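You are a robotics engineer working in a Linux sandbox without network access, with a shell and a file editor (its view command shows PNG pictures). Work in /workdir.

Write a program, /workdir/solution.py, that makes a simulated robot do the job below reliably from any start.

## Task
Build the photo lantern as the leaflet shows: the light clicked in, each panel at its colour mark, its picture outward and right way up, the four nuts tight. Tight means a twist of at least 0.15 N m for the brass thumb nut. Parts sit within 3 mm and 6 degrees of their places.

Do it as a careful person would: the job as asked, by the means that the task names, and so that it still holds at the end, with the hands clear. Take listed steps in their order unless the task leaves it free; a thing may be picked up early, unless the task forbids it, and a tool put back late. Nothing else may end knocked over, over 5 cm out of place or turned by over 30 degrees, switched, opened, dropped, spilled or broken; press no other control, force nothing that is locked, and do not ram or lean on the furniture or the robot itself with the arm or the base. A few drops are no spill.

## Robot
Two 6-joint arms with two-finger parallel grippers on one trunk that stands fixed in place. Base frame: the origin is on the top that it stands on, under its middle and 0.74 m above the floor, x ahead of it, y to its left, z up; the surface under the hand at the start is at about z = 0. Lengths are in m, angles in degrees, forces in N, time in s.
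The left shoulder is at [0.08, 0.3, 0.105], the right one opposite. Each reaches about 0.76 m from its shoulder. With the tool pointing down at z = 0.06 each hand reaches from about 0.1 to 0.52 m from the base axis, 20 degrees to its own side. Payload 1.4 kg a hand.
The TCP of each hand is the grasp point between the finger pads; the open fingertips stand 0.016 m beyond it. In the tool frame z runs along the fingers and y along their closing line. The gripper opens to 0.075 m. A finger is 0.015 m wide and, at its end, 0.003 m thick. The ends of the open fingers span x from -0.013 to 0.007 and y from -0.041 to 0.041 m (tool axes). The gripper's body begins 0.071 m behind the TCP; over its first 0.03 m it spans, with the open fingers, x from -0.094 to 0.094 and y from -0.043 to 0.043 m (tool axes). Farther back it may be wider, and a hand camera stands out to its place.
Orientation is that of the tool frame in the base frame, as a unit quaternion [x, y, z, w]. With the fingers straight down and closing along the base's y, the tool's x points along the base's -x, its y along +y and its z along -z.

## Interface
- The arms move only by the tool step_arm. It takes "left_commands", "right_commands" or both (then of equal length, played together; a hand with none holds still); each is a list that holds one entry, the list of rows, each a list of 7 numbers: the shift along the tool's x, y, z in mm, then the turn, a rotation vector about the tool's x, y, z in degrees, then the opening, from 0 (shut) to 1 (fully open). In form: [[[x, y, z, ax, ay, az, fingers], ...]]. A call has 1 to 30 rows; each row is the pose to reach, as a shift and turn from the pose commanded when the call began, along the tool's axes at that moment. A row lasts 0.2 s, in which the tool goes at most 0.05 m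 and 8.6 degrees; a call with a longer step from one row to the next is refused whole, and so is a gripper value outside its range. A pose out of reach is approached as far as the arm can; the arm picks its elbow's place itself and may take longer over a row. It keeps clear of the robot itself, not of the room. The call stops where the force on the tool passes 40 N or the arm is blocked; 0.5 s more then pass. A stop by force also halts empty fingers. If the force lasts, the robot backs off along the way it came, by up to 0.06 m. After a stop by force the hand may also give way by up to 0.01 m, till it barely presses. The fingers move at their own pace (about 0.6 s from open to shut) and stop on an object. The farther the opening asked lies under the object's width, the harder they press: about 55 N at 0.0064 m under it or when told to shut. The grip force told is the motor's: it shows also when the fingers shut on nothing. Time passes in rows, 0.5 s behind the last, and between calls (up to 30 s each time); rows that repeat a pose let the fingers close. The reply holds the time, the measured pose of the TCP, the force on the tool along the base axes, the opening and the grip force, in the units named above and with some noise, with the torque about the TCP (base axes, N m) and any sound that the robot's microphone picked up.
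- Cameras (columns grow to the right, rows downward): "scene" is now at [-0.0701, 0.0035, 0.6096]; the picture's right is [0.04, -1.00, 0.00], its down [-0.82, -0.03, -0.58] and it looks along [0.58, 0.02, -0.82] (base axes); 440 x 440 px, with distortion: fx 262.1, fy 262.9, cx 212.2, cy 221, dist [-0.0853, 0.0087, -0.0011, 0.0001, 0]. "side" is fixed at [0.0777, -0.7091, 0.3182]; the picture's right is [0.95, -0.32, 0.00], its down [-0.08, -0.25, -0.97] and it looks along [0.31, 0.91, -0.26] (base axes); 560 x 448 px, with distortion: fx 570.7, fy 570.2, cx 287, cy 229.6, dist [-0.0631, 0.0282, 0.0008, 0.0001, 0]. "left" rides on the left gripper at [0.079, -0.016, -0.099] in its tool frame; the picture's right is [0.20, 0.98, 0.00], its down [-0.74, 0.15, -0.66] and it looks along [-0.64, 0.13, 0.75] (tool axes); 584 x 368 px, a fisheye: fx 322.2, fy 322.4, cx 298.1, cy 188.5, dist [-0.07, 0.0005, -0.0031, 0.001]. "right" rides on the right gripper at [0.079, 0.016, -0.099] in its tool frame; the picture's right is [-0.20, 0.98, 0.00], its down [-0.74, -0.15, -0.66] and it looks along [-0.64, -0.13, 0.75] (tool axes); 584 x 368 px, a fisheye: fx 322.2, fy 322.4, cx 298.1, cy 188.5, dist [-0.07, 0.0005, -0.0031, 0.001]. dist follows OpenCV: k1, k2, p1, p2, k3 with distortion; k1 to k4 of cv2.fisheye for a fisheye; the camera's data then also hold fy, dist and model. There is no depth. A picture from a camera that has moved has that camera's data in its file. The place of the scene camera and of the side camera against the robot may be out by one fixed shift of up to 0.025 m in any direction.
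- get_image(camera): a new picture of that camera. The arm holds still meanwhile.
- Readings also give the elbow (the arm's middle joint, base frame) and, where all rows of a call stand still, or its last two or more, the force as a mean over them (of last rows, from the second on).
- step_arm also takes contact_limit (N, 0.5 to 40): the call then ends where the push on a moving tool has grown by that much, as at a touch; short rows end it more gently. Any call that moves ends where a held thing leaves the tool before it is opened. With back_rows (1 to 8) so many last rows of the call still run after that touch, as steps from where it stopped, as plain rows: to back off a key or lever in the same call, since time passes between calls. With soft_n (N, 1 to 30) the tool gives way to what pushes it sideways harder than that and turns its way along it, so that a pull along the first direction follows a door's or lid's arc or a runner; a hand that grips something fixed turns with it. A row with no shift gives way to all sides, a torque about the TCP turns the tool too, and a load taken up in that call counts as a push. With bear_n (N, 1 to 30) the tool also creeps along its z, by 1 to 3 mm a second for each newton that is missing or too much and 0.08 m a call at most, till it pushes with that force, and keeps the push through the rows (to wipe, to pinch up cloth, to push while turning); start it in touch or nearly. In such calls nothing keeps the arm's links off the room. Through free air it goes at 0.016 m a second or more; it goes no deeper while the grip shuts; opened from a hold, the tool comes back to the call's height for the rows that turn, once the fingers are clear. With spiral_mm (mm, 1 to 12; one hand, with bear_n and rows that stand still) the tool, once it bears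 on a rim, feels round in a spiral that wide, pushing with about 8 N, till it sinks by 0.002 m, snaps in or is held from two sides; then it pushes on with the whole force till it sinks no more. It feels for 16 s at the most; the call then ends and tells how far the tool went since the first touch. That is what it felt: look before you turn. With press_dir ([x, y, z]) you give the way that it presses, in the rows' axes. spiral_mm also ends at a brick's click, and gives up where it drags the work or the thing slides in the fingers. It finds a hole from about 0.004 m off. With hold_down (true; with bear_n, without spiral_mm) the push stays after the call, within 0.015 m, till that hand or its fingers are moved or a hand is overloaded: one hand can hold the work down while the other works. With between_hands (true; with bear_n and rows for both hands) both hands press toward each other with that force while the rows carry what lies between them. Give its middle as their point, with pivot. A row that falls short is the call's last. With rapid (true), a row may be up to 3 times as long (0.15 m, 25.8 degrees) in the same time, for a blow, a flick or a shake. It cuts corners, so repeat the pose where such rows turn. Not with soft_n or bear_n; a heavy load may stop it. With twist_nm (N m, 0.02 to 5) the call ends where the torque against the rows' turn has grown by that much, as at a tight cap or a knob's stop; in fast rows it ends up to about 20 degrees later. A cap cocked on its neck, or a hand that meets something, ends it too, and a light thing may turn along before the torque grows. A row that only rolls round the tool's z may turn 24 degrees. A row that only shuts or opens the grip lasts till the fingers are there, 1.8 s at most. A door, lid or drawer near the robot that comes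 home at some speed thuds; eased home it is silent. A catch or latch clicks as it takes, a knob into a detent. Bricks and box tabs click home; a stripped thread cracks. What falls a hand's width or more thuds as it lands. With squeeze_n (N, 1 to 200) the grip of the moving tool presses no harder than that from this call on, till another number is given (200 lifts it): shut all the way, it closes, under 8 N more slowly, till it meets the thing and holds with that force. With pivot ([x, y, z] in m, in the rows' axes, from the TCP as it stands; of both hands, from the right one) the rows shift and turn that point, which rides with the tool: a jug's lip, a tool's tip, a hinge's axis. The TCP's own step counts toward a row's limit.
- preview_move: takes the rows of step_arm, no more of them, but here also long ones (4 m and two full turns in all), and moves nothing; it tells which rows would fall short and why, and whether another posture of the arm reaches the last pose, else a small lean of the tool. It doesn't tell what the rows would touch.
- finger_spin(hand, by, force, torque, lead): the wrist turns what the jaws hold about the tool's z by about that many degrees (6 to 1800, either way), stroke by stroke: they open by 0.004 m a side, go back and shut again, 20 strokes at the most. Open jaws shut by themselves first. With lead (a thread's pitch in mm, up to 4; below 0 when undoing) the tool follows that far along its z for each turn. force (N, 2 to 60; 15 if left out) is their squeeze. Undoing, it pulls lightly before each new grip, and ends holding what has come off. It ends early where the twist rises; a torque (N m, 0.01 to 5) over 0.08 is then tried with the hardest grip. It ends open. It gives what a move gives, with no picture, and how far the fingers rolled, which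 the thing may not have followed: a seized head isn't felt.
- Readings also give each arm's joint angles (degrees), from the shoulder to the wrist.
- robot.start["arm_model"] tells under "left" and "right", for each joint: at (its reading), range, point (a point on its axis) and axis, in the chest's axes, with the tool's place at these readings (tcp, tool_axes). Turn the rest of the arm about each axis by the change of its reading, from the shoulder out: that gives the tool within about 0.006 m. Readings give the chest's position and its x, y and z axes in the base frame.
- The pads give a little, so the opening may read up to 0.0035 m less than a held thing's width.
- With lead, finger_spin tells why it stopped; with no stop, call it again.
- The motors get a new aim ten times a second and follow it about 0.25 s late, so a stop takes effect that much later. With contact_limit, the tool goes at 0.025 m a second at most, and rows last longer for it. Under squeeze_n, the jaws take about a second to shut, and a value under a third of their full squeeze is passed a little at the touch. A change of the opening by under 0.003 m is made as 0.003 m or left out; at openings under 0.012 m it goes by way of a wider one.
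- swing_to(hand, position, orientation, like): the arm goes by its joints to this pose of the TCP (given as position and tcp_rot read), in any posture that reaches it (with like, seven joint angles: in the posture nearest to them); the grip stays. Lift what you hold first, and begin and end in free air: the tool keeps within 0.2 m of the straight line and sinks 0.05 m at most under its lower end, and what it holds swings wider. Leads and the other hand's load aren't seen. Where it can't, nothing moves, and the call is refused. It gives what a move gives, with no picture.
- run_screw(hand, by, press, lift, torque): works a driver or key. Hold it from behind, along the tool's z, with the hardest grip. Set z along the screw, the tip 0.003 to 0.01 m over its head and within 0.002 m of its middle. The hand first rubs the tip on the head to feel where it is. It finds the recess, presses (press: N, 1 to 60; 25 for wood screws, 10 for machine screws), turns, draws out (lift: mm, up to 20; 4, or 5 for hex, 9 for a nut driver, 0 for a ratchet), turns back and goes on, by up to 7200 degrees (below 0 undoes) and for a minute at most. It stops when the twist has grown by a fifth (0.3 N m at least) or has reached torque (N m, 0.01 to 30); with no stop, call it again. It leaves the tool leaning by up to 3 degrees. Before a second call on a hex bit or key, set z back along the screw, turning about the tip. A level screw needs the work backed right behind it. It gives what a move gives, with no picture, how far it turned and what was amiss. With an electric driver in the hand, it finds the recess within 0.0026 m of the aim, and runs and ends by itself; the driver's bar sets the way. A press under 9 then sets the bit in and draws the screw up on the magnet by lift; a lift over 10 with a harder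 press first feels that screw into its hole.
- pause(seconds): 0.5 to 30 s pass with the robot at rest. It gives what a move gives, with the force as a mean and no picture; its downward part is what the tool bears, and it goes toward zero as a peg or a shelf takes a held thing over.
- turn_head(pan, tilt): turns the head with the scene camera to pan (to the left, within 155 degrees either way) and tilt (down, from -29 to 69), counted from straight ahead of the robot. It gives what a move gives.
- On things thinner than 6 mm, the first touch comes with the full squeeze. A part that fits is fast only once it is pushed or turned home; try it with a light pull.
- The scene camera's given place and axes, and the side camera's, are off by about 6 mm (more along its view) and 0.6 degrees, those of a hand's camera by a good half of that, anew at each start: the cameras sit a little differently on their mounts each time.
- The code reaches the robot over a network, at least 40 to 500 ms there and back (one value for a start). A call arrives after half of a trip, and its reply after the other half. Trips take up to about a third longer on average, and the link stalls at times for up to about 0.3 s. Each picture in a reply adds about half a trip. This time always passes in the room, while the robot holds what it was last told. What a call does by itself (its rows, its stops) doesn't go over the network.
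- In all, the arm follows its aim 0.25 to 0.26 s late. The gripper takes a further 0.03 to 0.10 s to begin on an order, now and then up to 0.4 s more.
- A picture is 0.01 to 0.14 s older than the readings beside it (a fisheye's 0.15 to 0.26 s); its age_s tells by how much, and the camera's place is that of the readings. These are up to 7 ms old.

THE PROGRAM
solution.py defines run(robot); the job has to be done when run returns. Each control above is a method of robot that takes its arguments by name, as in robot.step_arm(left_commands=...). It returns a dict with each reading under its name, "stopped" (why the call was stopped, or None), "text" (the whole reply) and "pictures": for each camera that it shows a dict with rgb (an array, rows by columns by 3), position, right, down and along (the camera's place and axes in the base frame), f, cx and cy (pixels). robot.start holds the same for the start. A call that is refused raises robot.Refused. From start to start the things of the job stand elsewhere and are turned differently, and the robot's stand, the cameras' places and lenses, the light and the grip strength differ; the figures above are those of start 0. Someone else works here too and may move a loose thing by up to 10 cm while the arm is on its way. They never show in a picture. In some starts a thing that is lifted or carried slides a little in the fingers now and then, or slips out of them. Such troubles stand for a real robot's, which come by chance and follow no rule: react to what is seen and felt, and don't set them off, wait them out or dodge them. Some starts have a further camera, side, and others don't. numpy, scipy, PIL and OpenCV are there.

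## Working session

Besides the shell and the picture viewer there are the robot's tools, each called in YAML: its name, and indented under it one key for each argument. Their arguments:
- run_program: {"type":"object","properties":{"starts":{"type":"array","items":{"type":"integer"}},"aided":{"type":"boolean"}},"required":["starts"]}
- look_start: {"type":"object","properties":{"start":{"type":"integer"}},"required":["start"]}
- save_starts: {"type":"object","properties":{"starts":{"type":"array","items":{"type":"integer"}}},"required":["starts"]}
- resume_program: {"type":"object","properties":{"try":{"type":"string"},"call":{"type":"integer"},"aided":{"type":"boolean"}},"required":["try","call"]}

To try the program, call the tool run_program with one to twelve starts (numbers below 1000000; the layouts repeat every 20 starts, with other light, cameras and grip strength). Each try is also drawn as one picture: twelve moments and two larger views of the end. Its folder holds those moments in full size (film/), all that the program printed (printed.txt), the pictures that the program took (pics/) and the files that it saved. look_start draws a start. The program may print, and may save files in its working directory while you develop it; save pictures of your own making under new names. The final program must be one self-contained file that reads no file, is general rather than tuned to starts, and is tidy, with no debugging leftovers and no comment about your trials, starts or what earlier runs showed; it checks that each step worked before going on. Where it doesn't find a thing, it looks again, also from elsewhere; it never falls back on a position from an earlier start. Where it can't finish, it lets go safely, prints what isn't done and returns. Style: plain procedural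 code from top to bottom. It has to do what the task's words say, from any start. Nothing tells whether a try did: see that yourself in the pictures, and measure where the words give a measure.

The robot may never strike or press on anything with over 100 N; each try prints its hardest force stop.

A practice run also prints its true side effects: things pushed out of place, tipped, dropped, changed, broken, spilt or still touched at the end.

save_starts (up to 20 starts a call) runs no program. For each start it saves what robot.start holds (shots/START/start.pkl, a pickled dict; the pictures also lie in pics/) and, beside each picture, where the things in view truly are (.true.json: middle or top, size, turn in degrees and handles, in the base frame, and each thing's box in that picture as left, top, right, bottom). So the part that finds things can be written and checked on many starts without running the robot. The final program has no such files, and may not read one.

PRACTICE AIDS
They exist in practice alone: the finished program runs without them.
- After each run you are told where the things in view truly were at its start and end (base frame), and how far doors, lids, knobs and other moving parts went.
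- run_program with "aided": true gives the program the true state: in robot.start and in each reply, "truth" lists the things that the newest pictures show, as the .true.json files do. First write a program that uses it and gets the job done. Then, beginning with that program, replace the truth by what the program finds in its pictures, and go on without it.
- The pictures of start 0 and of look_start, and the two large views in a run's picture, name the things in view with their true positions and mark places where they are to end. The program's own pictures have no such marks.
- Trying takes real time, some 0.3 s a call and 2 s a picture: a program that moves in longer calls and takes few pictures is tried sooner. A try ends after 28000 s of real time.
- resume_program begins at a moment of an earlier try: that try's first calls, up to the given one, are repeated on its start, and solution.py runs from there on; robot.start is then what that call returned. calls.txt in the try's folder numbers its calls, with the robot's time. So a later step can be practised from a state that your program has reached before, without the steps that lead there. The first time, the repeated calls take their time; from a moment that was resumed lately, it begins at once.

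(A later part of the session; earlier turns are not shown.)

```bash
cd /workdir && cat src/shapes.py src/arm.py
```

```text
# ---------------------------------------------------------------- the kit and the gripper

# The kit's frame has its origin on the table under the middle of the base, and x toward the leaflet.
SIDES = {"green": 0, "blue": 90, "red": 180, "yellow": 270}
RODS = rect(0, 0, 45, 45)
PINS = rect(93, 185, 31, 35)
STANDS = rect(60.5, -206, 33, 54)
MAT_TOP, FLOOR, BASE_TOP, RING_TOP, ROD_TOP = 10.0, 22.0, 25.3, 29.25, 126.0
LIGHT_SEAT, POST_TOP, ROOF_TOP = 26.5, 113.0, 118.0
POSTS, PANELS, NUTS = (["%s %d" % (kind, k) for k in range(4)] for kind in ("post", "panel", "nut"))
POST_HEIGHT, PANEL_HEIGHT, NUT_HEIGHT, NUT_WIDTH, ROOF_PLATE = 91.0, 87.7, 17.0, 22.9, 5.0
# A finger from its tip back: z, x of its sloping edge, y of its pad and y of its back.
FINGER_PROFILE = np.array([(14.7, -5.5, -0.15, 2.8), (0.5, -18.7, 0, 5.3), (-12.5, -30.4, 0.75, 7.65),
                           (-29.5, -46.1, 1.85, 14.75), (-44.5, -60, 2.8, 21)])
FINGER_FRONT = 5.5


def board_shape():
    shape = new_shape()
    add_outline(shape, rect(22.2, 0, 132.7, 317.5), MAT_TOP, DARK, 15)
    add_outline(shape, rect(0, 0, 67.9, 67.9), 17.9, DARK, 7, FAR)
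    add_outline(shape, rect(0, 0, 67.9, 67.9), MAT_TOP, DARK, 7, NEAR)
    add_block(shape, rect(0, 0, 67.9, 67.9), MAT_TOP, 17.9)
    add_block(shape, rect(22, 0, 135, 320), 0, MAT_TOP - 0.3)
    for x, y in STANDS:
        add_block(shape, rect(x, y, 8, 30), MAT_TOP, 24)
    for x, y in PINS:
        add_block(shape, rect(x, y, 2, 2), MAT_TOP, 28)
    return shape


def room_shape():
    """The table, and the space that the leaflet takes behind the board."""
    shape = new_shape()
    add_block(shape, rect(0, 0, 900, 900), -30, -0.5)
    add_solid(shape, [(x, y, z) for x, z in ((174, 0), (310, 300), (480, 0)) for y in (-300, 300)])
    return shape


def robot_shape():
    """In the robot's frame: the space round its feet and its mast that it keeps its hands out of."""
    shape = new_shape()
    for y, radius, height in ((300, 80, 140), (-300, 80, 140), (0, 48, 600)):
        add_block(shape, ring(60 * abs(y) / 300, y, radius, 12), 0, height)
    return shape


def base_shape(roofed=False):
    """Under the roof little is seen of it but the ends of its rods, which then get more edges."""
    shape = new_shape()
    for colour, yaw in SIDES.items():
        add_outline(shape, rect(55.4, 0, 5.45, 23.9) @ turn(yaw)[:2, :2].T, 26.3, TINTS[colour])
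    add_outline(shape, rect(0, 0, 59.55, 59.55), BASE_TOP, WARM, 7, FAR)
    add_block(shape, rect(0, 0, 59.55, 59.55), MAT_TOP, BASE_TOP - 0.5)
    add_circle(shape, 0, 0, RING_TOP, 26.15, COOL, 24, FAR)
    add_circle(shape, 0, 0, BASE_TOP, 26.15, COOL, 24, NEAR)
    add_circle(shape, 0, 0, RING_TOP, 22.2, WARM, 24, NEAR)
    add_circle(shape, 0, 0, BASE_TOP, 22.2, WARM, 24, FAR)
    for x, y in RODS:
        add_barrel(shape, x, y, BASE_TOP, 112, 2, thin=True)
        add_barrel(shape, x, y, 112, ROD_TOP - 1, 2, thin=True)
        if roofed:
            add_circle(shape, x, y, ROD_TOP, 2, ANY, 12)
            shape["barrels"] += [(x, y, z, z + 3.5, 2, ANY, False) for z in (119, 120.5, 122)]
    return shape


def light_shape():
    """Like every part, it has its origin in the middle of its foot."""
    shape = new_shape()
    add_circle(shape, 0, 0, 15.2, 21.95, ANY, 28)
    add_circle(shape, 0, 0, 0, 21.95, ANY, 28)
    add_barrel(shape, 0, 0, 0, 15.2, 21.95)
    add_circle(shape, 0, 0, 20.1, 17.5, ANY, 16, NEAR)
    add_block(shape, ring(0, 0, 17), 15.2, 19.3)
    shape["domes"].append((19.5, 17.2, 3.0))
    return shape


def post_shape():
    """Its corners are bevelled, and each face has a dark slot."""
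    shape = new_shape()
    top = np.array([0, 0, POST_HEIGHT])
    quarter = np.array([(10, 2.3, 0), (10, 9.3, 0), (9.3, 10, 0), (2.3, 10, 0), (2.3, 6.1, 0), (-2.3, 6.1, 0)])
    corners = []
    for R in map(turn, (0, 90, 180, 270)):
        points = quarter @ R.T
        corners += [points[1, :2], points[2, :2]]
        for k in (0, 2, 4):
            inward = unit(np.cross((0, 0, 1), points[k + 1] - points[k]))
            add_line(shape, points[k] + top, points[k + 1] + top, inward, ANY, 3, margin=0.4)
            if k < 4:
                add_line(shape, points[k], points[k + 1], (0, 0, 1), ANY, 3)
        for k, face in ((1, (1, 0, 0)), (1, (0.7, 0.7, 0)), (2, (0.7, 0.7, 0)), (2, (0, 1, 0))):
            add_line(shape, points[k], points[k] + top, -R @ face, ANY, 7, FAR)
        for y in (2.3, -2.3):
            add_line(shape, R @ (10, y, 0), R @ (10, y, 0) + top, R @ (0, -np.sign(y), 0), DARK, 9)
    add_circle(shape, 0, 0, POST_HEIGHT, 2.8, DARK, 8)
    add_block(shape, corners, 0, POST_HEIGHT)
    return shape


def panel_shape():
    """Its picture faces along x."""
    shape = new_shape()
    add_box(shape, rect(0, 0, 1.45, 38.4), 0, PANEL_HEIGHT, ANY, 5)
    return shape


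def roof_shape():
    shape = new_shape()
    add_box(shape, rect(0, 0, 59.7, 59.7), 0, ROOF_PLATE, ANY, 8)
    for x, y in RODS:
        add_circle(shape, x, y, ROOF_PLATE, 3.3, ANY, 10)
    add_outline(shape, rect(0, 0, 29, 29), ROOF_PLATE, ANY, 10)
    add_solid(shape, [(*c, ROOF_PLATE) for c in rect(0, 0, 28.5, 28.5)] + [(*c, 15) for c in rect(0, 0, 5, 5)])
    for z, r, side in ((36.1, 6.9, BOTH), (33.2, 9.95, BOTH), (23.3, 9.95, NEAR)):
        add_circle(shape, 0, 0, z, r, ANY, 12, side)
    add_barrel(shape, 0, 0, 23.3, 33.2, 9.95)
    add_block(shape, ring(0, 0, 6.5, 8), 15, 36)
    return shape


def nut_shape():
    shape = new_shape()
    for z, r in ((NUT_HEIGHT, 11.45), (7.1, 11.45), (0, 6.0)):
        add_circle(shape, 0, 0, z, r, ANY, 24 if r > 10 else 14)
    for z in (0, NUT_HEIGHT):
        add_circle(shape, 0, 0, z, 2.7, DARK, 8)
    add_barrel(shape, 0, 0, 7.1, NUT_HEIGHT, 11.45)
    add_barrel(shape, 0, 0, 0, 7.1, 6.0)
    return shape


# For each kind of part: its shape; the height of its grip and its width there; whether it has flat faces there;
# how much wider the fingers open for it and from how high they come down; and the doubt of its pose (mm, degrees)
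# where it lies and where it belongs.
KINDS = {
    "light": dict(shape=light_shape(), grip=15.5, width=44.0, flat=False, spare=14.0, rise=35.0,
                  doubt=(3, 3, 0.2, 0.2, 0.2, 0.1), seat=(0.5, 0.5, 1, 1.5, 1.5, 0.1)),
    "post": dict(shape=post_shape(), grip=45.5, width=20.0, flat=True, spare=14.0, rise=45.0,
                 doubt=(1, 1, 0.2, 0.3, 0.3, 2), seat=(0.6, 0.6, 0.5, 0.4, 0.4, 2)),
    "panel": dict(shape=panel_shape(), grip=70.0, width=3.0, flat=True, spare=14.0, rise=32.0,
                  doubt=(1, 1.5, 0.2, 0.2, 1.5, 1), seat=(0.5, 0.6, 1, 0.2, 0.3, 0.5)),
    "roof": dict(shape=roof_shape(), grip=29.0, width=20.0, flat=False, spare=14.0, rise=35.0,
                 doubt=(2, 2, 1, 1, 1, 2), seat=(0.8, 0.8, 1, 0.5, 0.5, 0.8)),
    "nut": dict(shape=nut_shape(), grip=12.0, width=NUT_WIDTH, flat=False, spare=10.0, rise=30.0,
                doubt=(2, 2, 0.3, 0.3, 0.3, 1), seat=(0.5, 0.5, 1.5, 0.7, 0.7, 0.1))}


def kind_of(name):
    return name.split()[0]


def open_fingers_shape(gap):
    """The silhouettes of both fingers, as a hand's own camera sees them when they are open."""
    shape = new_shape()
    for side in (1, -1):
        inner = [(x, side * (gap / 2 + pad), z) for z, x, pad, _ in FINGER_PROFILE[:4]]
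        outer = [(FINGER_FRONT, side * (gap / 2 + back), z) for z, _, _, back in FINGER_PROFILE]
        for chain_of_points, way in ((inner, side), (outer, -side)):
            for a, b in zip(chain_of_points, chain_of_points[1:]):
                add_line(shape, a, b, (0, way, 0), ANY, 3.5)
        tip = (FINGER_FRONT, inner[0][1], inner[0][2])
        add_line(shape, tip, inner[0], (0, 0, -1), ANY, 3)
        add_line(shape, tip, outer[0], (0, 0, -1))
    return shape


def finger_shape(side):
    """In the tool's axes, with its pad at y = 0."""
    shape = new_shape()
    rows = [*FINGER_PROFILE, (-50, -94, 3, 24), (-62, -94, 3, 25)]
    for part in (rows[:3], rows[2:5], rows[4:]):
        add_solid(shape, [(x, side * y, z) for z, far, pad, back in part
                          for x in (FINGER_FRONT, far) for y in (pad, back)])
    return shape


def wrist_shape():
    shape = new_shape()
    add_block(shape, rect(-44, 0, 50, 43), -87, -61)
    add_block(shape, ring(-44, 0, 32, 8), -200, -87)
    return shape


def camera_shape(y):
    shape = new_shape()
    add_solid(shape, [(x, y * k + dy, z) for x, k in ((-15, 0), (75, 1)) for dy in (-8, 8) for z in (-121, -108)])
    add_solid(shape, [(x, y + dy, z) for x, z in ((63, -113), (85, -93), (106, -113), (85, -134)) for dy in (-18, 18)])
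    return shape


def joint_shape():
    """A ball that holds a joint's motor or a length of the forearm."""
    shape = new_shape()
    add_solid(shape, [(*c, z) for z, r in ((-48, 20), (-20, 50), (20, 50), (48, 20)) for c in ring(0, 0, r, 8)])
    shape["points"] = shape["points"][::6]
    return shape


# ---------------------------------------------------------------- the arms

HANDS = ("left", "right")
SIDE_OF = {"left": 1, "right": -1}
JOINTS = [0, 1, 3, 4, 5, 6]
# For each joint: its play and its lag from friction (degrees), the give of its link (degrees per N m)
# and the stiffness of its drive (N m per degree).
BACKLASH = np.array([0.13, 0.02, 0.01, 0.01, 0.06, 0.02])
FRICTION = np.array([0.2, 0.3, 0.2, 0.22, 0.22, 0.22])
FLEX = np.array([0, 0.06, 0.14, 0.1, 0.54, 0.49])
STIFFNESS = np.array([1.3, 1.3, 1.3, 0.14, 0.14, 0.14])
OPEN = 75.0

arms = {}
link = {}


class Failed(Exception):
    """A step that could not be done."""


def other(hand):
    return "left" if hand == "right" else "right"


def read_pose(reply, hand):
    return pose(np.array(reply[hand + "_position"]) * 1000, Rotation.from_quat(reply[hand + "_tcp_rot"]).as_matrix())


def set_up_arms(robot):
    link["robot"] = robot
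    link["snapped"] = False
    start = robot.start
    for hand in HANDS:
        model = start["arm_model"][hand]
        home = pose(read_pose(start, hand)[:3, 3], Rotation.from_matrix(np.array(model["tool_axes"]).T).as_matrix())
        at = np.array(model["at"])[JOINTS]
        arms[hand] = {
            "at": at, "home": home, "limits": np.array(model["range"])[JOINTS],
            "points": (np.array(model["point"])[JOINTS] - model["tcp"]) * 1000 + home[:3, 3],
            "axes": unit(np.array(model["axis"])[JOINTS]),
            "mount": inv(home) @ stated_pose(start["pictures"][hand]), "seen_from": home,
            "q": at.copy(), "aim": at.copy(), "goal": at.copy(), "slack": at.copy(), "sag": np.zeros(6),
            "jaws": OPEN, "gap": start[hand + "_opening"] * 1000}


def chain(hand, q):
    """The tool's pose in the robot's frame at joint angles q, with the joints' points and axes."""
    arm = arms[hand]
    R, shift, points, axes = np.eye(3), np.zeros(3), [], []
    for point, axis, spin in zip(arm["points"], arm["axes"], arm["axes"] * np.radians(q - arm["at"])[:, None]):
        points.append(R @ point + shift)
        axes.append(R @ axis)
        R = R @ cv2.Rodrigues(spin)[0]
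        shift = points[-1] - R @ point
    return pose(shift, R) @ arm["home"], np.array(points), np.array(axes)


def jacobian(hand, q, tip=(0, 0, 0)):
    """Shift of a point of the tool (mm) and its turn (degrees) for each degree of each joint."""
    T, points, axes = chain(hand, q)
    return np.vstack([np.radians(np.cross(axes, carry(T, tip) - points)).T, axes.T])


def difference(T, now):
    return np.r_[T[:3, 3] - now[:3, 3], rvec(T[:3, :3] @ now[:3, :3].T)]


def solve(hand, forward, T, q):
    """Joint angles near q at which forward(q) is T, and their margin to the joints' ends."""
    q = np.array(q, float)
    weight = np.array([1, 1, 1, 3, 3, 3])
    for _ in range(25):
        miss = difference(T, forward(q)) * weight
        if np.abs(miss).max() < 0.01:
            limits = arms[hand]["limits"]
            return q, np.minimum(q - limits[:, 0], limits[:, 1] - q).min()
        J = jacobian(hand, q) * weight[:, None]
        step = np.linalg.solve(J.T @ J + 1e-3 * np.eye(6), J.T @ miss)
        q += step * min(1, 25 / np.abs(step).max())
    return q, -180.0


def note_joints(hand, q):
    """Takes in joint readings; behind each, the link stays put until its play is used up."""
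    arms[hand]["q"] = q
    arms[hand]["slack"] = np.clip(arms[hand]["slack"], q - BACKLASH, q + BACKLASH)


def note_reply(reply):
    """Blends the rounded readings of the tool's pose and of the joints."""
    weight = np.array([14, 14, 14, 28, 28, 28])
    for hand in HANDS:
        q = np.array(reply[hand + "_joint angles"])[JOINTS]
        J = jacobian(hand, q) * weight[:, None]
        miss = difference(read_pose(reply, hand), chain(hand, q)[0]) * weight
        note_joints(hand, q + np.linalg.solve(J.T @ J + 25 ** 2 * np.eye(6), J.T @ miss))
        arms[hand]["gap"] = reply[hand + "_opening"] * 1000
        arms[hand]["force"] = np.array(reply[hand + "_contact_force"])
        arms[hand]["torque"] = np.array(reply[hand + "_ft_torque"])
    sounds = " ".join(line for line in reply["text"].splitlines() if line.startswith("heard"))
    link["snapped"] |= "snap" in sounds or "click" in sounds
    return reply


def take_up_aim(hand):
    """After a stop the commanded pose is unknown, so it is set anew to where the arm is."""
    arm = arms[hand]
    arm["aim"], arm["goal"] = arm["q"].copy(), arm["q"].copy()
    T = chain(hand, arm["aim"])[0]
    try:
        note_reply(link["robot"].swing_to(hand=hand, position=(T[:3, 3] / 1000).tolist(),
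                                          orientation=Rotation.from_matrix(T[:3, :3]).as_quat().tolist(),
                                          like=np.insert(arm["aim"], 2, 0).tolist()))
    except link["robot"].Refused:
        arm["aim"] = arm["q"] + arm["sag"]
    log("   took up aim", arm["aim"] - arm["q"])  #DBG


def play(hand, aims, jaws=None, **options):
    """Sends joint aims as rows, with one opening (mm) or one for each row."""
    arm = arms[hand]
    jaws = np.broadcast_to(arm["jaws"] if jaws is None else jaws, len(aims))
    while len(aims):
        back = inv(chain(hand, arm["aim"])[0])
        moves = np.array([six(back @ chain(hand, q)[0]) for q in aims[:30]])
        turns = np.r_[np.linalg.norm(np.diff(moves[:, 3:], axis=0), axis=1), np.inf]
        n = 1 + np.argmax(turns > (25 if options.get("rapid") else 8.5))
        part, aims, gaps, jaws = aims[:n], aims[n:], jaws[:n], jaws[n:]
        rows = np.c_[moves[:n], np.clip(gaps / OPEN, 0, 1)].tolist()
        try:
            reply = link["robot"].step_arm(**{hand + "_commands": [rows]}, **options)
        except link["robot"].Refused as reason:
            arm["goal"] = arm["aim"] - arm["sag"]
            raise Failed("a move of the %s arm was refused: %s" % (hand, reason))
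        held_back = arm["aim"] - arm["q"]
        held_back -= np.clip(held_back, -3 * FRICTION, 3 * FRICTION)
        for q in part[:-1]:
            note_joints(hand, np.clip(arm["q"], q - held_back - FRICTION, q - held_back + FRICTION))
        note_reply(reply)
        arm["aim"], arm["jaws"] = np.array(part[-1]), gaps[-1]
        log_reply(hand, reply)  #DBG
        if reply["stopped"] or "out of reach" in reply["text"]:
            take_up_aim(hand)
            raise Failed("the %s arm was stopped: %s" % (hand, reply["stopped"] or "out of reach"))


def in_rows(hand, start, aims, shift=40.0, spin=7.5):
    """The aims, with others put between them wherever a step is too long for one row."""
    rows, before = [], chain(hand, start)[0]
    for q in aims:
        after = chain(hand, q)[0]
        step = difference(after, before)
        n = int(max(np.linalg.norm(step[:3]) / shift, np.linalg.norm(step[3:]) / spin)) + 1
        rows += list(np.linspace(start, q, n + 1)[1:])
        start, before = q, after
    return rows


def lead_along(hand, path):
    """Aims that take the joints along a path, leading each by its play and by what friction and load hold it back."""
    arm = arms[hand]
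    last = arm["goal"]
    lead = np.clip(arm["aim"] - last - arm["sag"], -FRICTION, FRICTION)
    trail = first_trail = arm["slack"] - arm["q"]
    aims = []
    for q in path:
        lead = np.clip(lead + 2 * (q - last), -FRICTION, FRICTION)
        trail = np.clip(trail - 2 * (q - last), -BACKLASH, BACKLASH)
        arm["goal"], last = q + first_trail - trail, q
        aims.append(np.clip(arm["goal"] + lead + arm["sag"], arm["limits"][:, 0] + 0.3, arm["limits"][:, 1] - 0.3))
    return aims


def follow(hand, path, jaws=None):
    play(hand, in_rows(hand, arms[hand]["aim"], lead_along(hand, path + path[-1:])), jaws)


def learn_sag(hand, gain=0.6):
    """After a move through free air: what the joints still lack is put down to the load."""
    arm = arms[hand]
    arm["sag"] += gain * np.clip(arm["goal"] - arm["q"], -1, 1)


def set_jaws(hand, gap, **options):
    play(hand, [arms[hand]["aim"]] * 3, gap, **options)
```

```bash
cd /workdir && cat src/est.py src/plan.py
```

```text
# ---------------------------------------------------------------- what is known of arms and things

# One Gaussian holds the kit's place, each arm's errors and every part's pose, six numbers to a block.
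belief = {"x": np.zeros(0), "P": np.zeros((0, 0)), "blocks": {}}
things = {}
# These two are no things to see, only bounds to keep out of.
BOUNDS = ("room", "robot")
FINGERS, WRIST, JOINT = {1: finger_shape(1), -1: finger_shape(-1)}, wrist_shape(), joint_shape()
CAMERAS = {"left": camera_shape(-17), "right": camera_shape(17)}
DRIFT = np.array([0.4, 0.4, 0.4, 0.12, 0.12, 0.12])


def reset_block(name, sigma):
    """Gives a block (a new one if need be) the value zero and this spread or covariance."""
    if name not in belief["blocks"]:
        n = len(belief["x"])
        belief["blocks"][name] = slice(n, n + 6)
        belief["x"] = np.pad(belief["x"], (0, 6))
        belief["P"] = np.pad(belief["P"], (0, 6))
    block = belief["blocks"][name]
    belief["x"][block] = 0
    belief["P"][block, :] = 0
    belief["P"][:, block] = 0
    loosen(name, sigma)


def loosen(name, sigma):
    block = belief["blocks"][name]
    belief["P"][block, block] += np.diag(np.square(sigma)) if np.ndim(sigma) == 1 else sigma


def value(name, x=None):
    return (belief["x"] if x is None else x)[belief["blocks"][name]]


def spread(name):
    return np.sqrt(np.diag(belief["P"])[belief["blocks"][name]])


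def set_up_belief(kit):
    link["kit"] = kit
    reset_block("kit", (15, 15, 0.5, 0.1, 0.1, 2))
    for hand in HANDS:
        reset_block(hand + " mount", (4, 3, 5, 0.3, 0.3, 0.3))
        reset_block(hand + " joints", (0.7, 0.7, 0.7, 3.5, 3, 3))
        reset_block(hand + " foot", (3, 3, 3, 0.4, 0.8, 0.4))
        reset_block(hand + " drift", DRIFT)


def from_robot(x=None):
    """The robot's frame, seen from the kit's."""
    return inv(link["kit"] @ nudge(value("kit", x)))


def tool_at(hand, q, x=None):
    """Where the tool truly is, in the kit's frame, when the joints read q."""
    arm = arms[hand]
    T, points, axes = chain(hand, q)
    centres = np.array([(points[1] + points[2]) / 2, (points[2] + points[3]) / 2, points[4], carry(T, (0, 0, -100))])
    weights = np.array([1.2, 1.0, 0.6, 0.8]) * 9.81e-3
    load = np.zeros(6)
    for j in range(1, 6):
        lever = weights[min(j - 1, 3):] @ (centres[min(j - 1, 3):] - points[j])
        load[j] = axes[j, 1] * lever[0] - axes[j, 0] * lever[1]
    offsets = value(hand + " joints", x)
    true = chain(hand, q + offsets + arm["slack"] - arm["q"] + FLEX * load)[0]
    true[:3, 3] += arm["home"][:3, 3] - chain(hand, arm["at"] + offsets)[0][:3, 3]
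    return nudge(value(hand + " foot", x)) @ from_robot(x) @ true @ nudge(value(hand + " drift", x))


def tool(hand, x=None):
    return tool_at(hand, arms[hand]["q"], x)


def mount_of(hand, x=None):
    mount, error = arms[hand]["mount"], value(hand + " mount", x)
    return pose(mount[:3, 3] + error[:3], rot(error[3:]) @ mount[:3, :3])


def put(name, T, sigma, hand=None, shape=None, middle=None):
    """Sets a thing's pose: in the kit's frame, or in the frame of the tool that holds it."""
    thing = things.setdefault(name, {"middle": np.zeros(3)})
    thing.update(pose=T, hand=hand)
    if shape is not None:
        thing["shape"] = shape
    if middle is not None:
        thing["middle"] = np.array(middle, float)
    reset_block(name, sigma)


def holder(name):
    return things[name]["hand"] if name in things else None


def along_axes(T, sigma):
    """The covariance of a thing at T whose spread is given along the axes of the frame that T is in."""
    R = np.kron(np.eye(2), T[:3, :3])
    return R.T @ np.diag(np.square(sigma)) @ R


def doubt_of(name, sigma):
    """That covariance for a known thing: along the tool's axes if it is held, else along the kit's."""
    return along_axes(things[name]["pose"], sigma)


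def in_holder(name, x=None):
    thing = things[name]
    return thing["pose"] @ pose(thing["middle"]) @ nudge(value(name, x)) @ pose(-thing["middle"])


def place_of(name, x=None):
    hand = holder(name)
    return tool(hand, x) @ in_holder(name, x) if hand else in_holder(name, x)


def in_camera(hand, name, x=None):
    if holder(name) == hand:
        return inv(mount_of(hand, x)) @ in_holder(name, x)
    return inv(tool(hand, x) @ mount_of(hand, x)) @ place_of(name, x)


def arm_parts(hand, q, gap):
    """The shapes and poses of an arm's fingers, wrist, camera, last joints and forearm."""
    T = tool_at(hand, q)
    joints = carry(from_robot(), chain(hand, q)[1])
    balls = [joints[4], joints[3], (2 * joints[3] + joints[2]) / 3, (joints[3] + 2 * joints[2]) / 3]
    parts = [(CAMERAS[hand], T), (WRIST, T)] + [(FINGERS[s], T @ pose((0, s * gap / 2, 0))) for s in (1, -1)]
    return parts + [(JOINT, pose(ball)) for ball in balls]


def blockers_for(hand, q=None):
    """Everything that can stand in the way of a hand's camera, by name, posed in that camera."""
    q = arms[hand]["q"] if q is None else q
    T = tool_at(hand, q)
    parts = arm_parts(hand, q, arms[hand]["gap"])[1:4]
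    parts += arm_parts(other(hand), arms[other(hand)]["q"], arms[other(hand)]["gap"])
    parts = dict(enumerate(parts))
    for name, thing in things.items():
        if name not in BOUNDS:
            parts[name] = (thing["shape"], T @ in_holder(name) if thing["hand"] == hand else place_of(name))
    back = inv(T @ mount_of(hand))
    return {name: (shape, back @ T) for name, (shape, T) in parts.items()}


def all_but(parts, *names):
    return [part for name, part in parts.items() if name not in names]


def look(hand):
    """A picture of a hand's camera at rest; the unmodelled part of the arm's error fades with the way gone."""
    arm = arms[hand]
    for _ in range(3):
        before = chain(hand, arm["q"])[0]
        pic = dict(link["robot"].get_image(camera=hand)["pictures"][hand], hand=hand)
        now = stated_pose(pic) @ inv(arm["mount"])
        note_joints(hand, solve(hand, lambda q: chain(hand, q)[0], now, arm["q"])[0])
        if np.linalg.norm((now - before)[:3, 3]) < 0.8:
            break
        log("   retake", np.linalg.norm((now - before)[:3, 3]))  #DBG
    gone = difference(now, arm["seen_from"])
    arm["seen_from"] = now
    keep = np.exp(-0.15 - np.linalg.norm(gone[:3]) / 150 - np.linalg.norm(gone[3:]) / 50)
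    block = belief["blocks"][hand + " drift"]
    belief["x"][block] *= keep
    belief["P"][block, :] *= keep
    belief["P"][:, block] *= keep
    loosen(hand + " drift", DRIFT * np.sqrt(1 - keep ** 2))
    log_pic(pic)  #DBG
    return pic


def linearise(measure, names):
    """The slope of measure(x) over the named blocks."""
    x = belief["x"]
    first = measure(x)
    H = np.zeros((len(first), len(x)))
    for name in names:
        for k in range(len(x))[belief["blocks"][name]]:
            moved = x.copy()
            moved[k] += 0.01
            H[:, k] = (measure(moved) - first) / 0.01
    return H


def condition(H, S, change, after):
    """Takes in that a measure with slope H and covariance S is now known to differ by change, within after."""
    gain = belief["P"] @ H.T @ np.linalg.inv(S)
    belief["x"] = belief["x"] + gain @ change
    P = belief["P"] - gain @ (S - after) @ gain.T
    belief["P"] = (P + P.T) / 2


def blocks_between(hand, name):
    names = [hand + " mount", name]
    if holder(name) != hand:
        names += ["kit"] + [h + part for h in (hand, holder(name)) if h for part in (" joints", " foot", " drift")]
    return names


def match(shots, name):
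    """Fits a thing to pictures, each given with what blocks its view.

    Returns the share of its edges found (0 if too few), and what that would teach."""
    shape, middle = things[name]["shape"], pose(things[name]["middle"])
    hands = [pic["hand"] for pic, _ in shots]
    expected = [in_camera(hand, name) @ middle for hand in hands]
    H = np.vstack([linearise(lambda x: six(inv(T) @ in_camera(hand, name, x) @ middle), blocks_between(hand, name))
                   for hand, T in zip(hands, expected)])
    S = H @ belief["P"] @ H.T + np.diag([0.1, 0.1, 0.1, 0.08, 0.08, 0.08] * len(shots)) ** 2
    for k, T in enumerate(expected):
        depth = inv(T)[:3, 3] * (0.25 + np.linalg.norm(T[:3, 3]) / 1000) / (2 * shape["radius"])
        S[6 * k:6 * k + 3, 6 * k:6 * k + 3] += np.outer(depth, depth)
    L = np.linalg.cholesky(S)
    views = [(pic, shape, lambda z, T=T, rows=rows: T @ nudge(rows @ z) @ inv(middle), blockers)
             for (pic, blockers), T, rows in zip(shots, expected, np.split(L, len(shots)))]
    z, cov, share, count = fit(views, np.ones(len(L)), wide=True)
    good = share >= 0.5 and count >= 12 and z @ z < 45
    log_sight(name, views, z, L, share, count, good)  #DBG
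    return share * good, (H, S, L @ z, L @ cov @ L.T)


def sight(pics, name, doubt=None):
    """Takes in where pictures show a thing; it may have moved by doubt, a covariance, if that fits clearly better.

    Returns the share of its edges found, 0 if it isn't there, and None if it is out of view."""
    shots = [(pic, all_but(blockers_for(pic["hand"]), name)) for pic in pics]
    shots = [(pic, blockers) for pic, blockers in shots
             if len(visible_pieces(pic, things[name]["shape"], in_camera(pic["hand"], name), blockers)) >= 16]
    if not shots:
        return None
    share, lesson = match(shots, name)
    if doubt is not None and share < 0.93:
        before = belief["P"].copy()
        loosen(name, doubt)
        moved, other_lesson = match(shots, name)
        if moved > share + (0.06 if len(shots) > 1 else 0.12):
            log("   MOVED", name, other_lesson[2][:6])  #DBG
            condition(*other_lesson)
            loosen(name, doubt * 0.3 ** 2)
            share, lesson = match(shots, name)
        else:
            belief["P"] = before
    if share:
        condition(*lesson)
    return share


def observe(hands, *names, doubt=None):
    """Takes pictures, finds the cameras' places from the board and the base, and then sights the named things.

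    The first of them may have moved by doubt; tells how well that one was seen."""
    pics = [look(hand) for hand in hands]
    for name in ("board", "base"):
        for pic in pics:
            sight([pic], name)
    for name in names[1:]:
        sight(pics, name)
    return sight(pics, names[0], doubt) if names else None


# ---------------------------------------------------------------- reach, clearance and routes

def facing(yaw, lean=0.0, spin=0.0):
    """Fingers leaning from straight down toward the bearing yaw, then turned by spin about themselves."""
    return turn(yaw) @ rot((0, -lean, 0)) @ turn(spin) @ rot((0, 180, 0))


def lifted(T, height):
    return pose((0, 0, height)) @ T


def foot_of(hand):
    return carry(from_robot(), arms[hand]["points"][0])


def bearing(hand, point):
    """Bearing of a point of the kit's frame from an arm's foot."""
    return heading(np.array(point[:2]) - foot_of(hand)[:2])


def nearest_hands(point):
    return sorted(HANDS, key=lambda hand: np.linalg.norm(foot_of(hand)[:2] - point[:2]))


def reach(hand, T, near=None):
    """Joint readings that put the tool at T, and their margin to the joints' ends."""
    plain = inv(from_robot()) @ T
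    if near is None:
        ahead = heading(carry(plain, (-44, 0, -170)) - arms[hand]["points"][0])
        spin = wrap(np.degrees(np.arctan2(-plain[0, 1], plain[1, 1])) - ahead)
        guess = (-SIDE_OF[hand] * ahead, 15, 85, 60, 90, SIDE_OF[hand] * spin)
        near, margin = solve(hand, lambda q: chain(hand, q)[0], plain, guess)
        if margin < -12:
            return near, margin
    return solve(hand, lambda q: tool_at(hand, q), T, near)


def need(hand, T, near=None):
    q, margin = reach(hand, T, arms[hand]["goal"] if near is None else near)
    if margin < 0:
        raise Failed("a pose is out of the %s arm's reach" % hand)
    return q


def obstacles(hand, later=()):
    """All that an arm can run into: by name the things that it doesn't hold, by number the other arm's parts.

    The other arm counts where it is and in its later postures."""
    parts = {name: (thing["shape"], place_of(name)) for name, thing in things.items() if thing["hand"] != hand}
    arm = arms[other(hand)]
    parts.update(enumerate(part for q in (arm["q"], *later) for part in arm_parts(other(hand), q, arm["jaws"])))
    return parts


def fixtures():
    """The things that no hand holds."""
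    return {name: (thing["shape"], place_of(name)) for name, thing in things.items() if not thing["hand"]}


def distance(points, shape):
    return min((points @ planes[:, :3].T + planes[:, 3]).max(1).min() for planes in shape["solids"])


def room_at(points, name):
    """How far points of the kit's frame stay from a thing."""
    return distance(carry(inv(place_of(name)), points), things[name]["shape"])


def clearance(hand, q, gap, around, close=(), load=True):
    """How far the arm and its load stay from the obstacles, up to 30 mm; those it works on count as 7 mm farther."""
    moving = arm_parts(hand, q, gap)
    moving += [(thing["shape"], moving[0][1] @ in_holder(name))
               for name, thing in things.items() if load and thing["hand"] == hand]
    carried = np.arange(len(moving)) >= 8
    centres = np.array([carry(T, shape["centre"]) for shape, T in moving])
    radii = np.array([shape["radius"] for shape, _ in moving])
    upper_arm = carry(from_robot(), np.linspace(*chain(hand, q)[1][1:3], 8))
    least = min(30, distance(carry(inv(moving[0][1]), upper_arm), CAMERAS[hand]) - 36)
    for name, (shape, T) in around.items():
        back = inv(T)
        extra = 7 if name in close else 0 if isinstance(name, str) else -30 if shape is JOINT else -12
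        local = carry(back, centres)
        bounds = np.min([(local @ planes[:, :3].T + planes[:, 3]).max(1) for planes in shape["solids"]], 0) - radii
        extra += 30 * ((name == "robot") & carried)
        for k in np.nonzero(bounds + extra < least)[0]:
            part, between = moving[k][0], back @ moving[k][1]
            least = min(least, extra[k] + distance(carry(between, part["points"]), shape),
                        extra[k] + distance(carry(inv(between), shape["points"]), part))
    return least


def joint_path(hand, q0, q1):
    ends = difference(chain(hand, q1)[0], chain(hand, q0)[0])
    n = int(max(np.linalg.norm(ends[:3]) / 26, np.linalg.norm(ends[3:]) / 6.5, np.abs(q1 - q0).max() / 6)) + 1
    return list(np.linspace(q0, q1, n + 1)[1:])


def straight_path(hand, T, step=12.0, start=None):
    q = arms[hand]["goal"] if start is None else start
    T0 = tool_at(hand, q)
    way = difference(T, T0)
    n = int(max(np.linalg.norm(way[:3]) / step, np.linalg.norm(way[3:]) / 6)) + 1
    path = []
    for k in range(1, n + 1):
        q = need(hand, pose(T0[:3, 3] + way[:3] * k / n, rot(way[3:] * k / n) @ T0[:3, :3]), q)
        path.append(q)
    return path


def glide(hand, T, step=12.0, jaws=None):
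    """To T in a straight line, by so many mm a row."""
    follow(hand, straight_path(hand, T, step), jaws)


def rest_joints(hand):
    foot = foot_of(hand)
    return reach(hand, pose((foot[0] + 235, foot[1], 250), facing(0, 28)))[0]


def raised(hand, q):
    """Postures above q and back toward the arm's foot, leaning as far forward as the wrist needs for their height."""
    T = tool_at(hand, q)
    ahead = turn(bearing(hand, T[:3, 3]))
    found = []
    for back, height in ((0, 30), (0, 75), (0, 130), (50, 40), (90, 110)):
        for lean in (0, 10, 22, 36):
            R = ahead @ rot((0, -lean, 0)) @ ahead.T @ T[:3, :3]
            above, margin = reach(hand, pose(T[:3, 3] + ahead @ (-back, 0, height), R), q)
            if margin > 1:
                found.append(above)
                break
    return found


def draw_off(hand, rise, jaws=None):
    """Lifts a hand straight up; it leans forward where the wrist needs that."""
    T = tool(hand)
    ahead = turn(bearing(hand, T[:3, 3]))
    path = [arms[hand]["goal"]]
    lean = 0.0
    for height in np.linspace(0, rise, int(rise / 8) + 2)[1:]:
        for lean in lean + np.arange(5) * 2.0:
            R = ahead @ rot((0, -lean, 0)) @ ahead.T @ T[:3, :3]
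            q, margin = reach(hand, pose(T[:3, 3] + (0, 0, height), R), path[-1])
            if margin > 0.5:
                path.append(q)
                break
    follow(hand, path[1:] or path, jaws)


def route(hand, goal, gap):
    """The shortest way to the joint angles goal, by a few postures between, that keeps clear of everything."""
    around = obstacles(hand)
    starts, ends = [arms[hand]["goal"], *raised(hand, arms[hand]["goal"])], [goal, *raised(hand, goal)]
    nodes = starts + ends + [rest_joints(hand)]
    last, rest = len(starts), len(nodes) - 1
    limits = [(tool_at(hand, q)[:3, 3], clearance(hand, q, gap, around) - 1.5) for q in (starts[0], goal)]
    if limits[1][1] < -3:
        raise Failed("the %s arm has no room at its goal" % hand)
    slack = {}

    def slack_of(a, b):
        if (a, b) not in slack:
            slack[a, b] = 0.0
            n = 2 * len(joint_path(hand, nodes[a], nodes[b]))
            for q in np.linspace(nodes[a], nodes[b], n + 1)[1:]:
                point = tool_at(hand, q)[:3, 3]
                wanted = min(18, *(room + 0.12 * np.linalg.norm(point - end) for end, room in limits))
                slack[a, b] = min(slack[a, b], clearance(hand, q, gap, around) - wanted)
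                if slack[a, b] < -8:
                    break
        return slack[a, b]

    ways = [list(dict.fromkeys([0, a, *middle, b, last])) for a in range(last) for b in range(last, rest)
            for middle in ((), (rest,))]
    ways.sort(key=lambda way: sum(np.linalg.norm(nodes[a] - nodes[b]) + 4 for a, b in zip(way, way[1:])))
    for least in (0, -3, -6):
        for way in ways:
            if all(slack_of(a, b) >= least for a, b in zip(way, way[1:])):
                log("   route", hand, way, least)  #DBG
                return [q for a, b in zip(way, way[1:]) for q in joint_path(hand, nodes[a], nodes[b]) + [nodes[b]]]
    raise Failed("the %s arm found no free way" % hand)


def load_of(hand):
    return [name for name in things if holder(name) == hand]


def come_clear(hand):
    """Lifts a hand straight up for as long as it, or what it holds, is within something."""
    around = {name: part for name, part in fixtures().items() if name not in BOUNDS}
    for _ in range(6):
        if clearance(hand, arms[hand]["goal"], arms[hand]["gap"], around) < min(
                0, clearance(hand, arms[hand]["goal"], arms[hand]["gap"], {})):
            log("   come clear", hand)  #DBG
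            draw_off(hand, 20)


def travel(hand, goal, jaws=None, make_way=True):
    """Through free air to a pose or to joint angles; the other arm is parked first if it is in the way."""
    if np.ndim(goal) == 2:
        goal = need(hand, goal, reach(hand, goal)[0])
    come_clear(hand)
    gap = arms[hand]["gap"] if jaws is None else jaws
    try:
        path = route(hand, goal, gap)
    except Failed:
        if not make_way or load_of(other(hand)):
            raise
        log("   make way", hand)  #DBG
        rest(other(hand), 40, False)
        path = route(hand, goal, gap)
    follow(hand, path, jaws)
    learn_sag(hand)


def rest(hand, aside=0.0, make_way=True):
    """Parks an arm high up, swung outward by at least so many degrees."""
    q = rest_joints(hand)
    q[0] = min(q[0] - aside, arms[hand]["goal"][0]) if np.abs(arms[hand]["goal"] - q)[1:].max() < 3 else q[0] - aside
    if np.abs(arms[hand]["goal"] - q).max() > 3:
        travel(hand, q, None, make_way)


def view_pose(hand, target, R, distance, below=14.0):
    """Tool pose with the axes R whose camera sees target at this distance, so many degrees clear of its axis."""
    way = rot((below, 0, 0)) @ (0, 0, 1)
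    return pose(np.array(target, float) - R @ carry(mount_of(hand), way * distance), R)


def in_view(hand, q, name):
    """The points of a thing's edges, in the kit's frame, that a hand's camera would see from the joint angles q."""
    parts = blockers_for(hand, q)
    shape, T = parts[name]
    seen = visible_pieces(link["robot"].start["pictures"][hand], shape, T, all_but(parts, name))
    return carry(tool_at(hand, q) @ mount_of(hand) @ T, seen[:, :3])


def go_and_watch(hand, target, names, later=(), distances=(170, 205, 240, 280, 330)):
    """Takes an empty hand to where its camera sees most of the named things near the point target."""
    around = obstacles(hand, later)
    views = []
    for yaw in bearing(hand, target) + np.array([0, 30, -30, 60, -60]):
        for lean in (14, 28, 42, 55, 66):
            for distance in distances:
                q, margin = reach(hand, view_pose(hand, target, facing(yaw, lean), distance, 12))
                if margin < 2 or clearance(hand, q, OPEN, around) < 16:
                    continue
                score = (150 / distance) ** 2
                for name in names:
                    off = np.linalg.norm(in_view(hand, q, name) - target, axis=1)
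                    score *= (0.5 + (1 / (1 + (off / 40) ** 2)).sum()) ** (1.5 / len(names))
                views.append((-score, yaw, lean, distance, q))
                break
    for view in sorted(views, key=lambda view: view[0])[:5]:
        log("   watch", hand, names, np.array(view[:4]))  #DBG
        try:
            travel(hand, view[-1], OPEN, False)
            return True
        except Failed:
            continue
    return False
```

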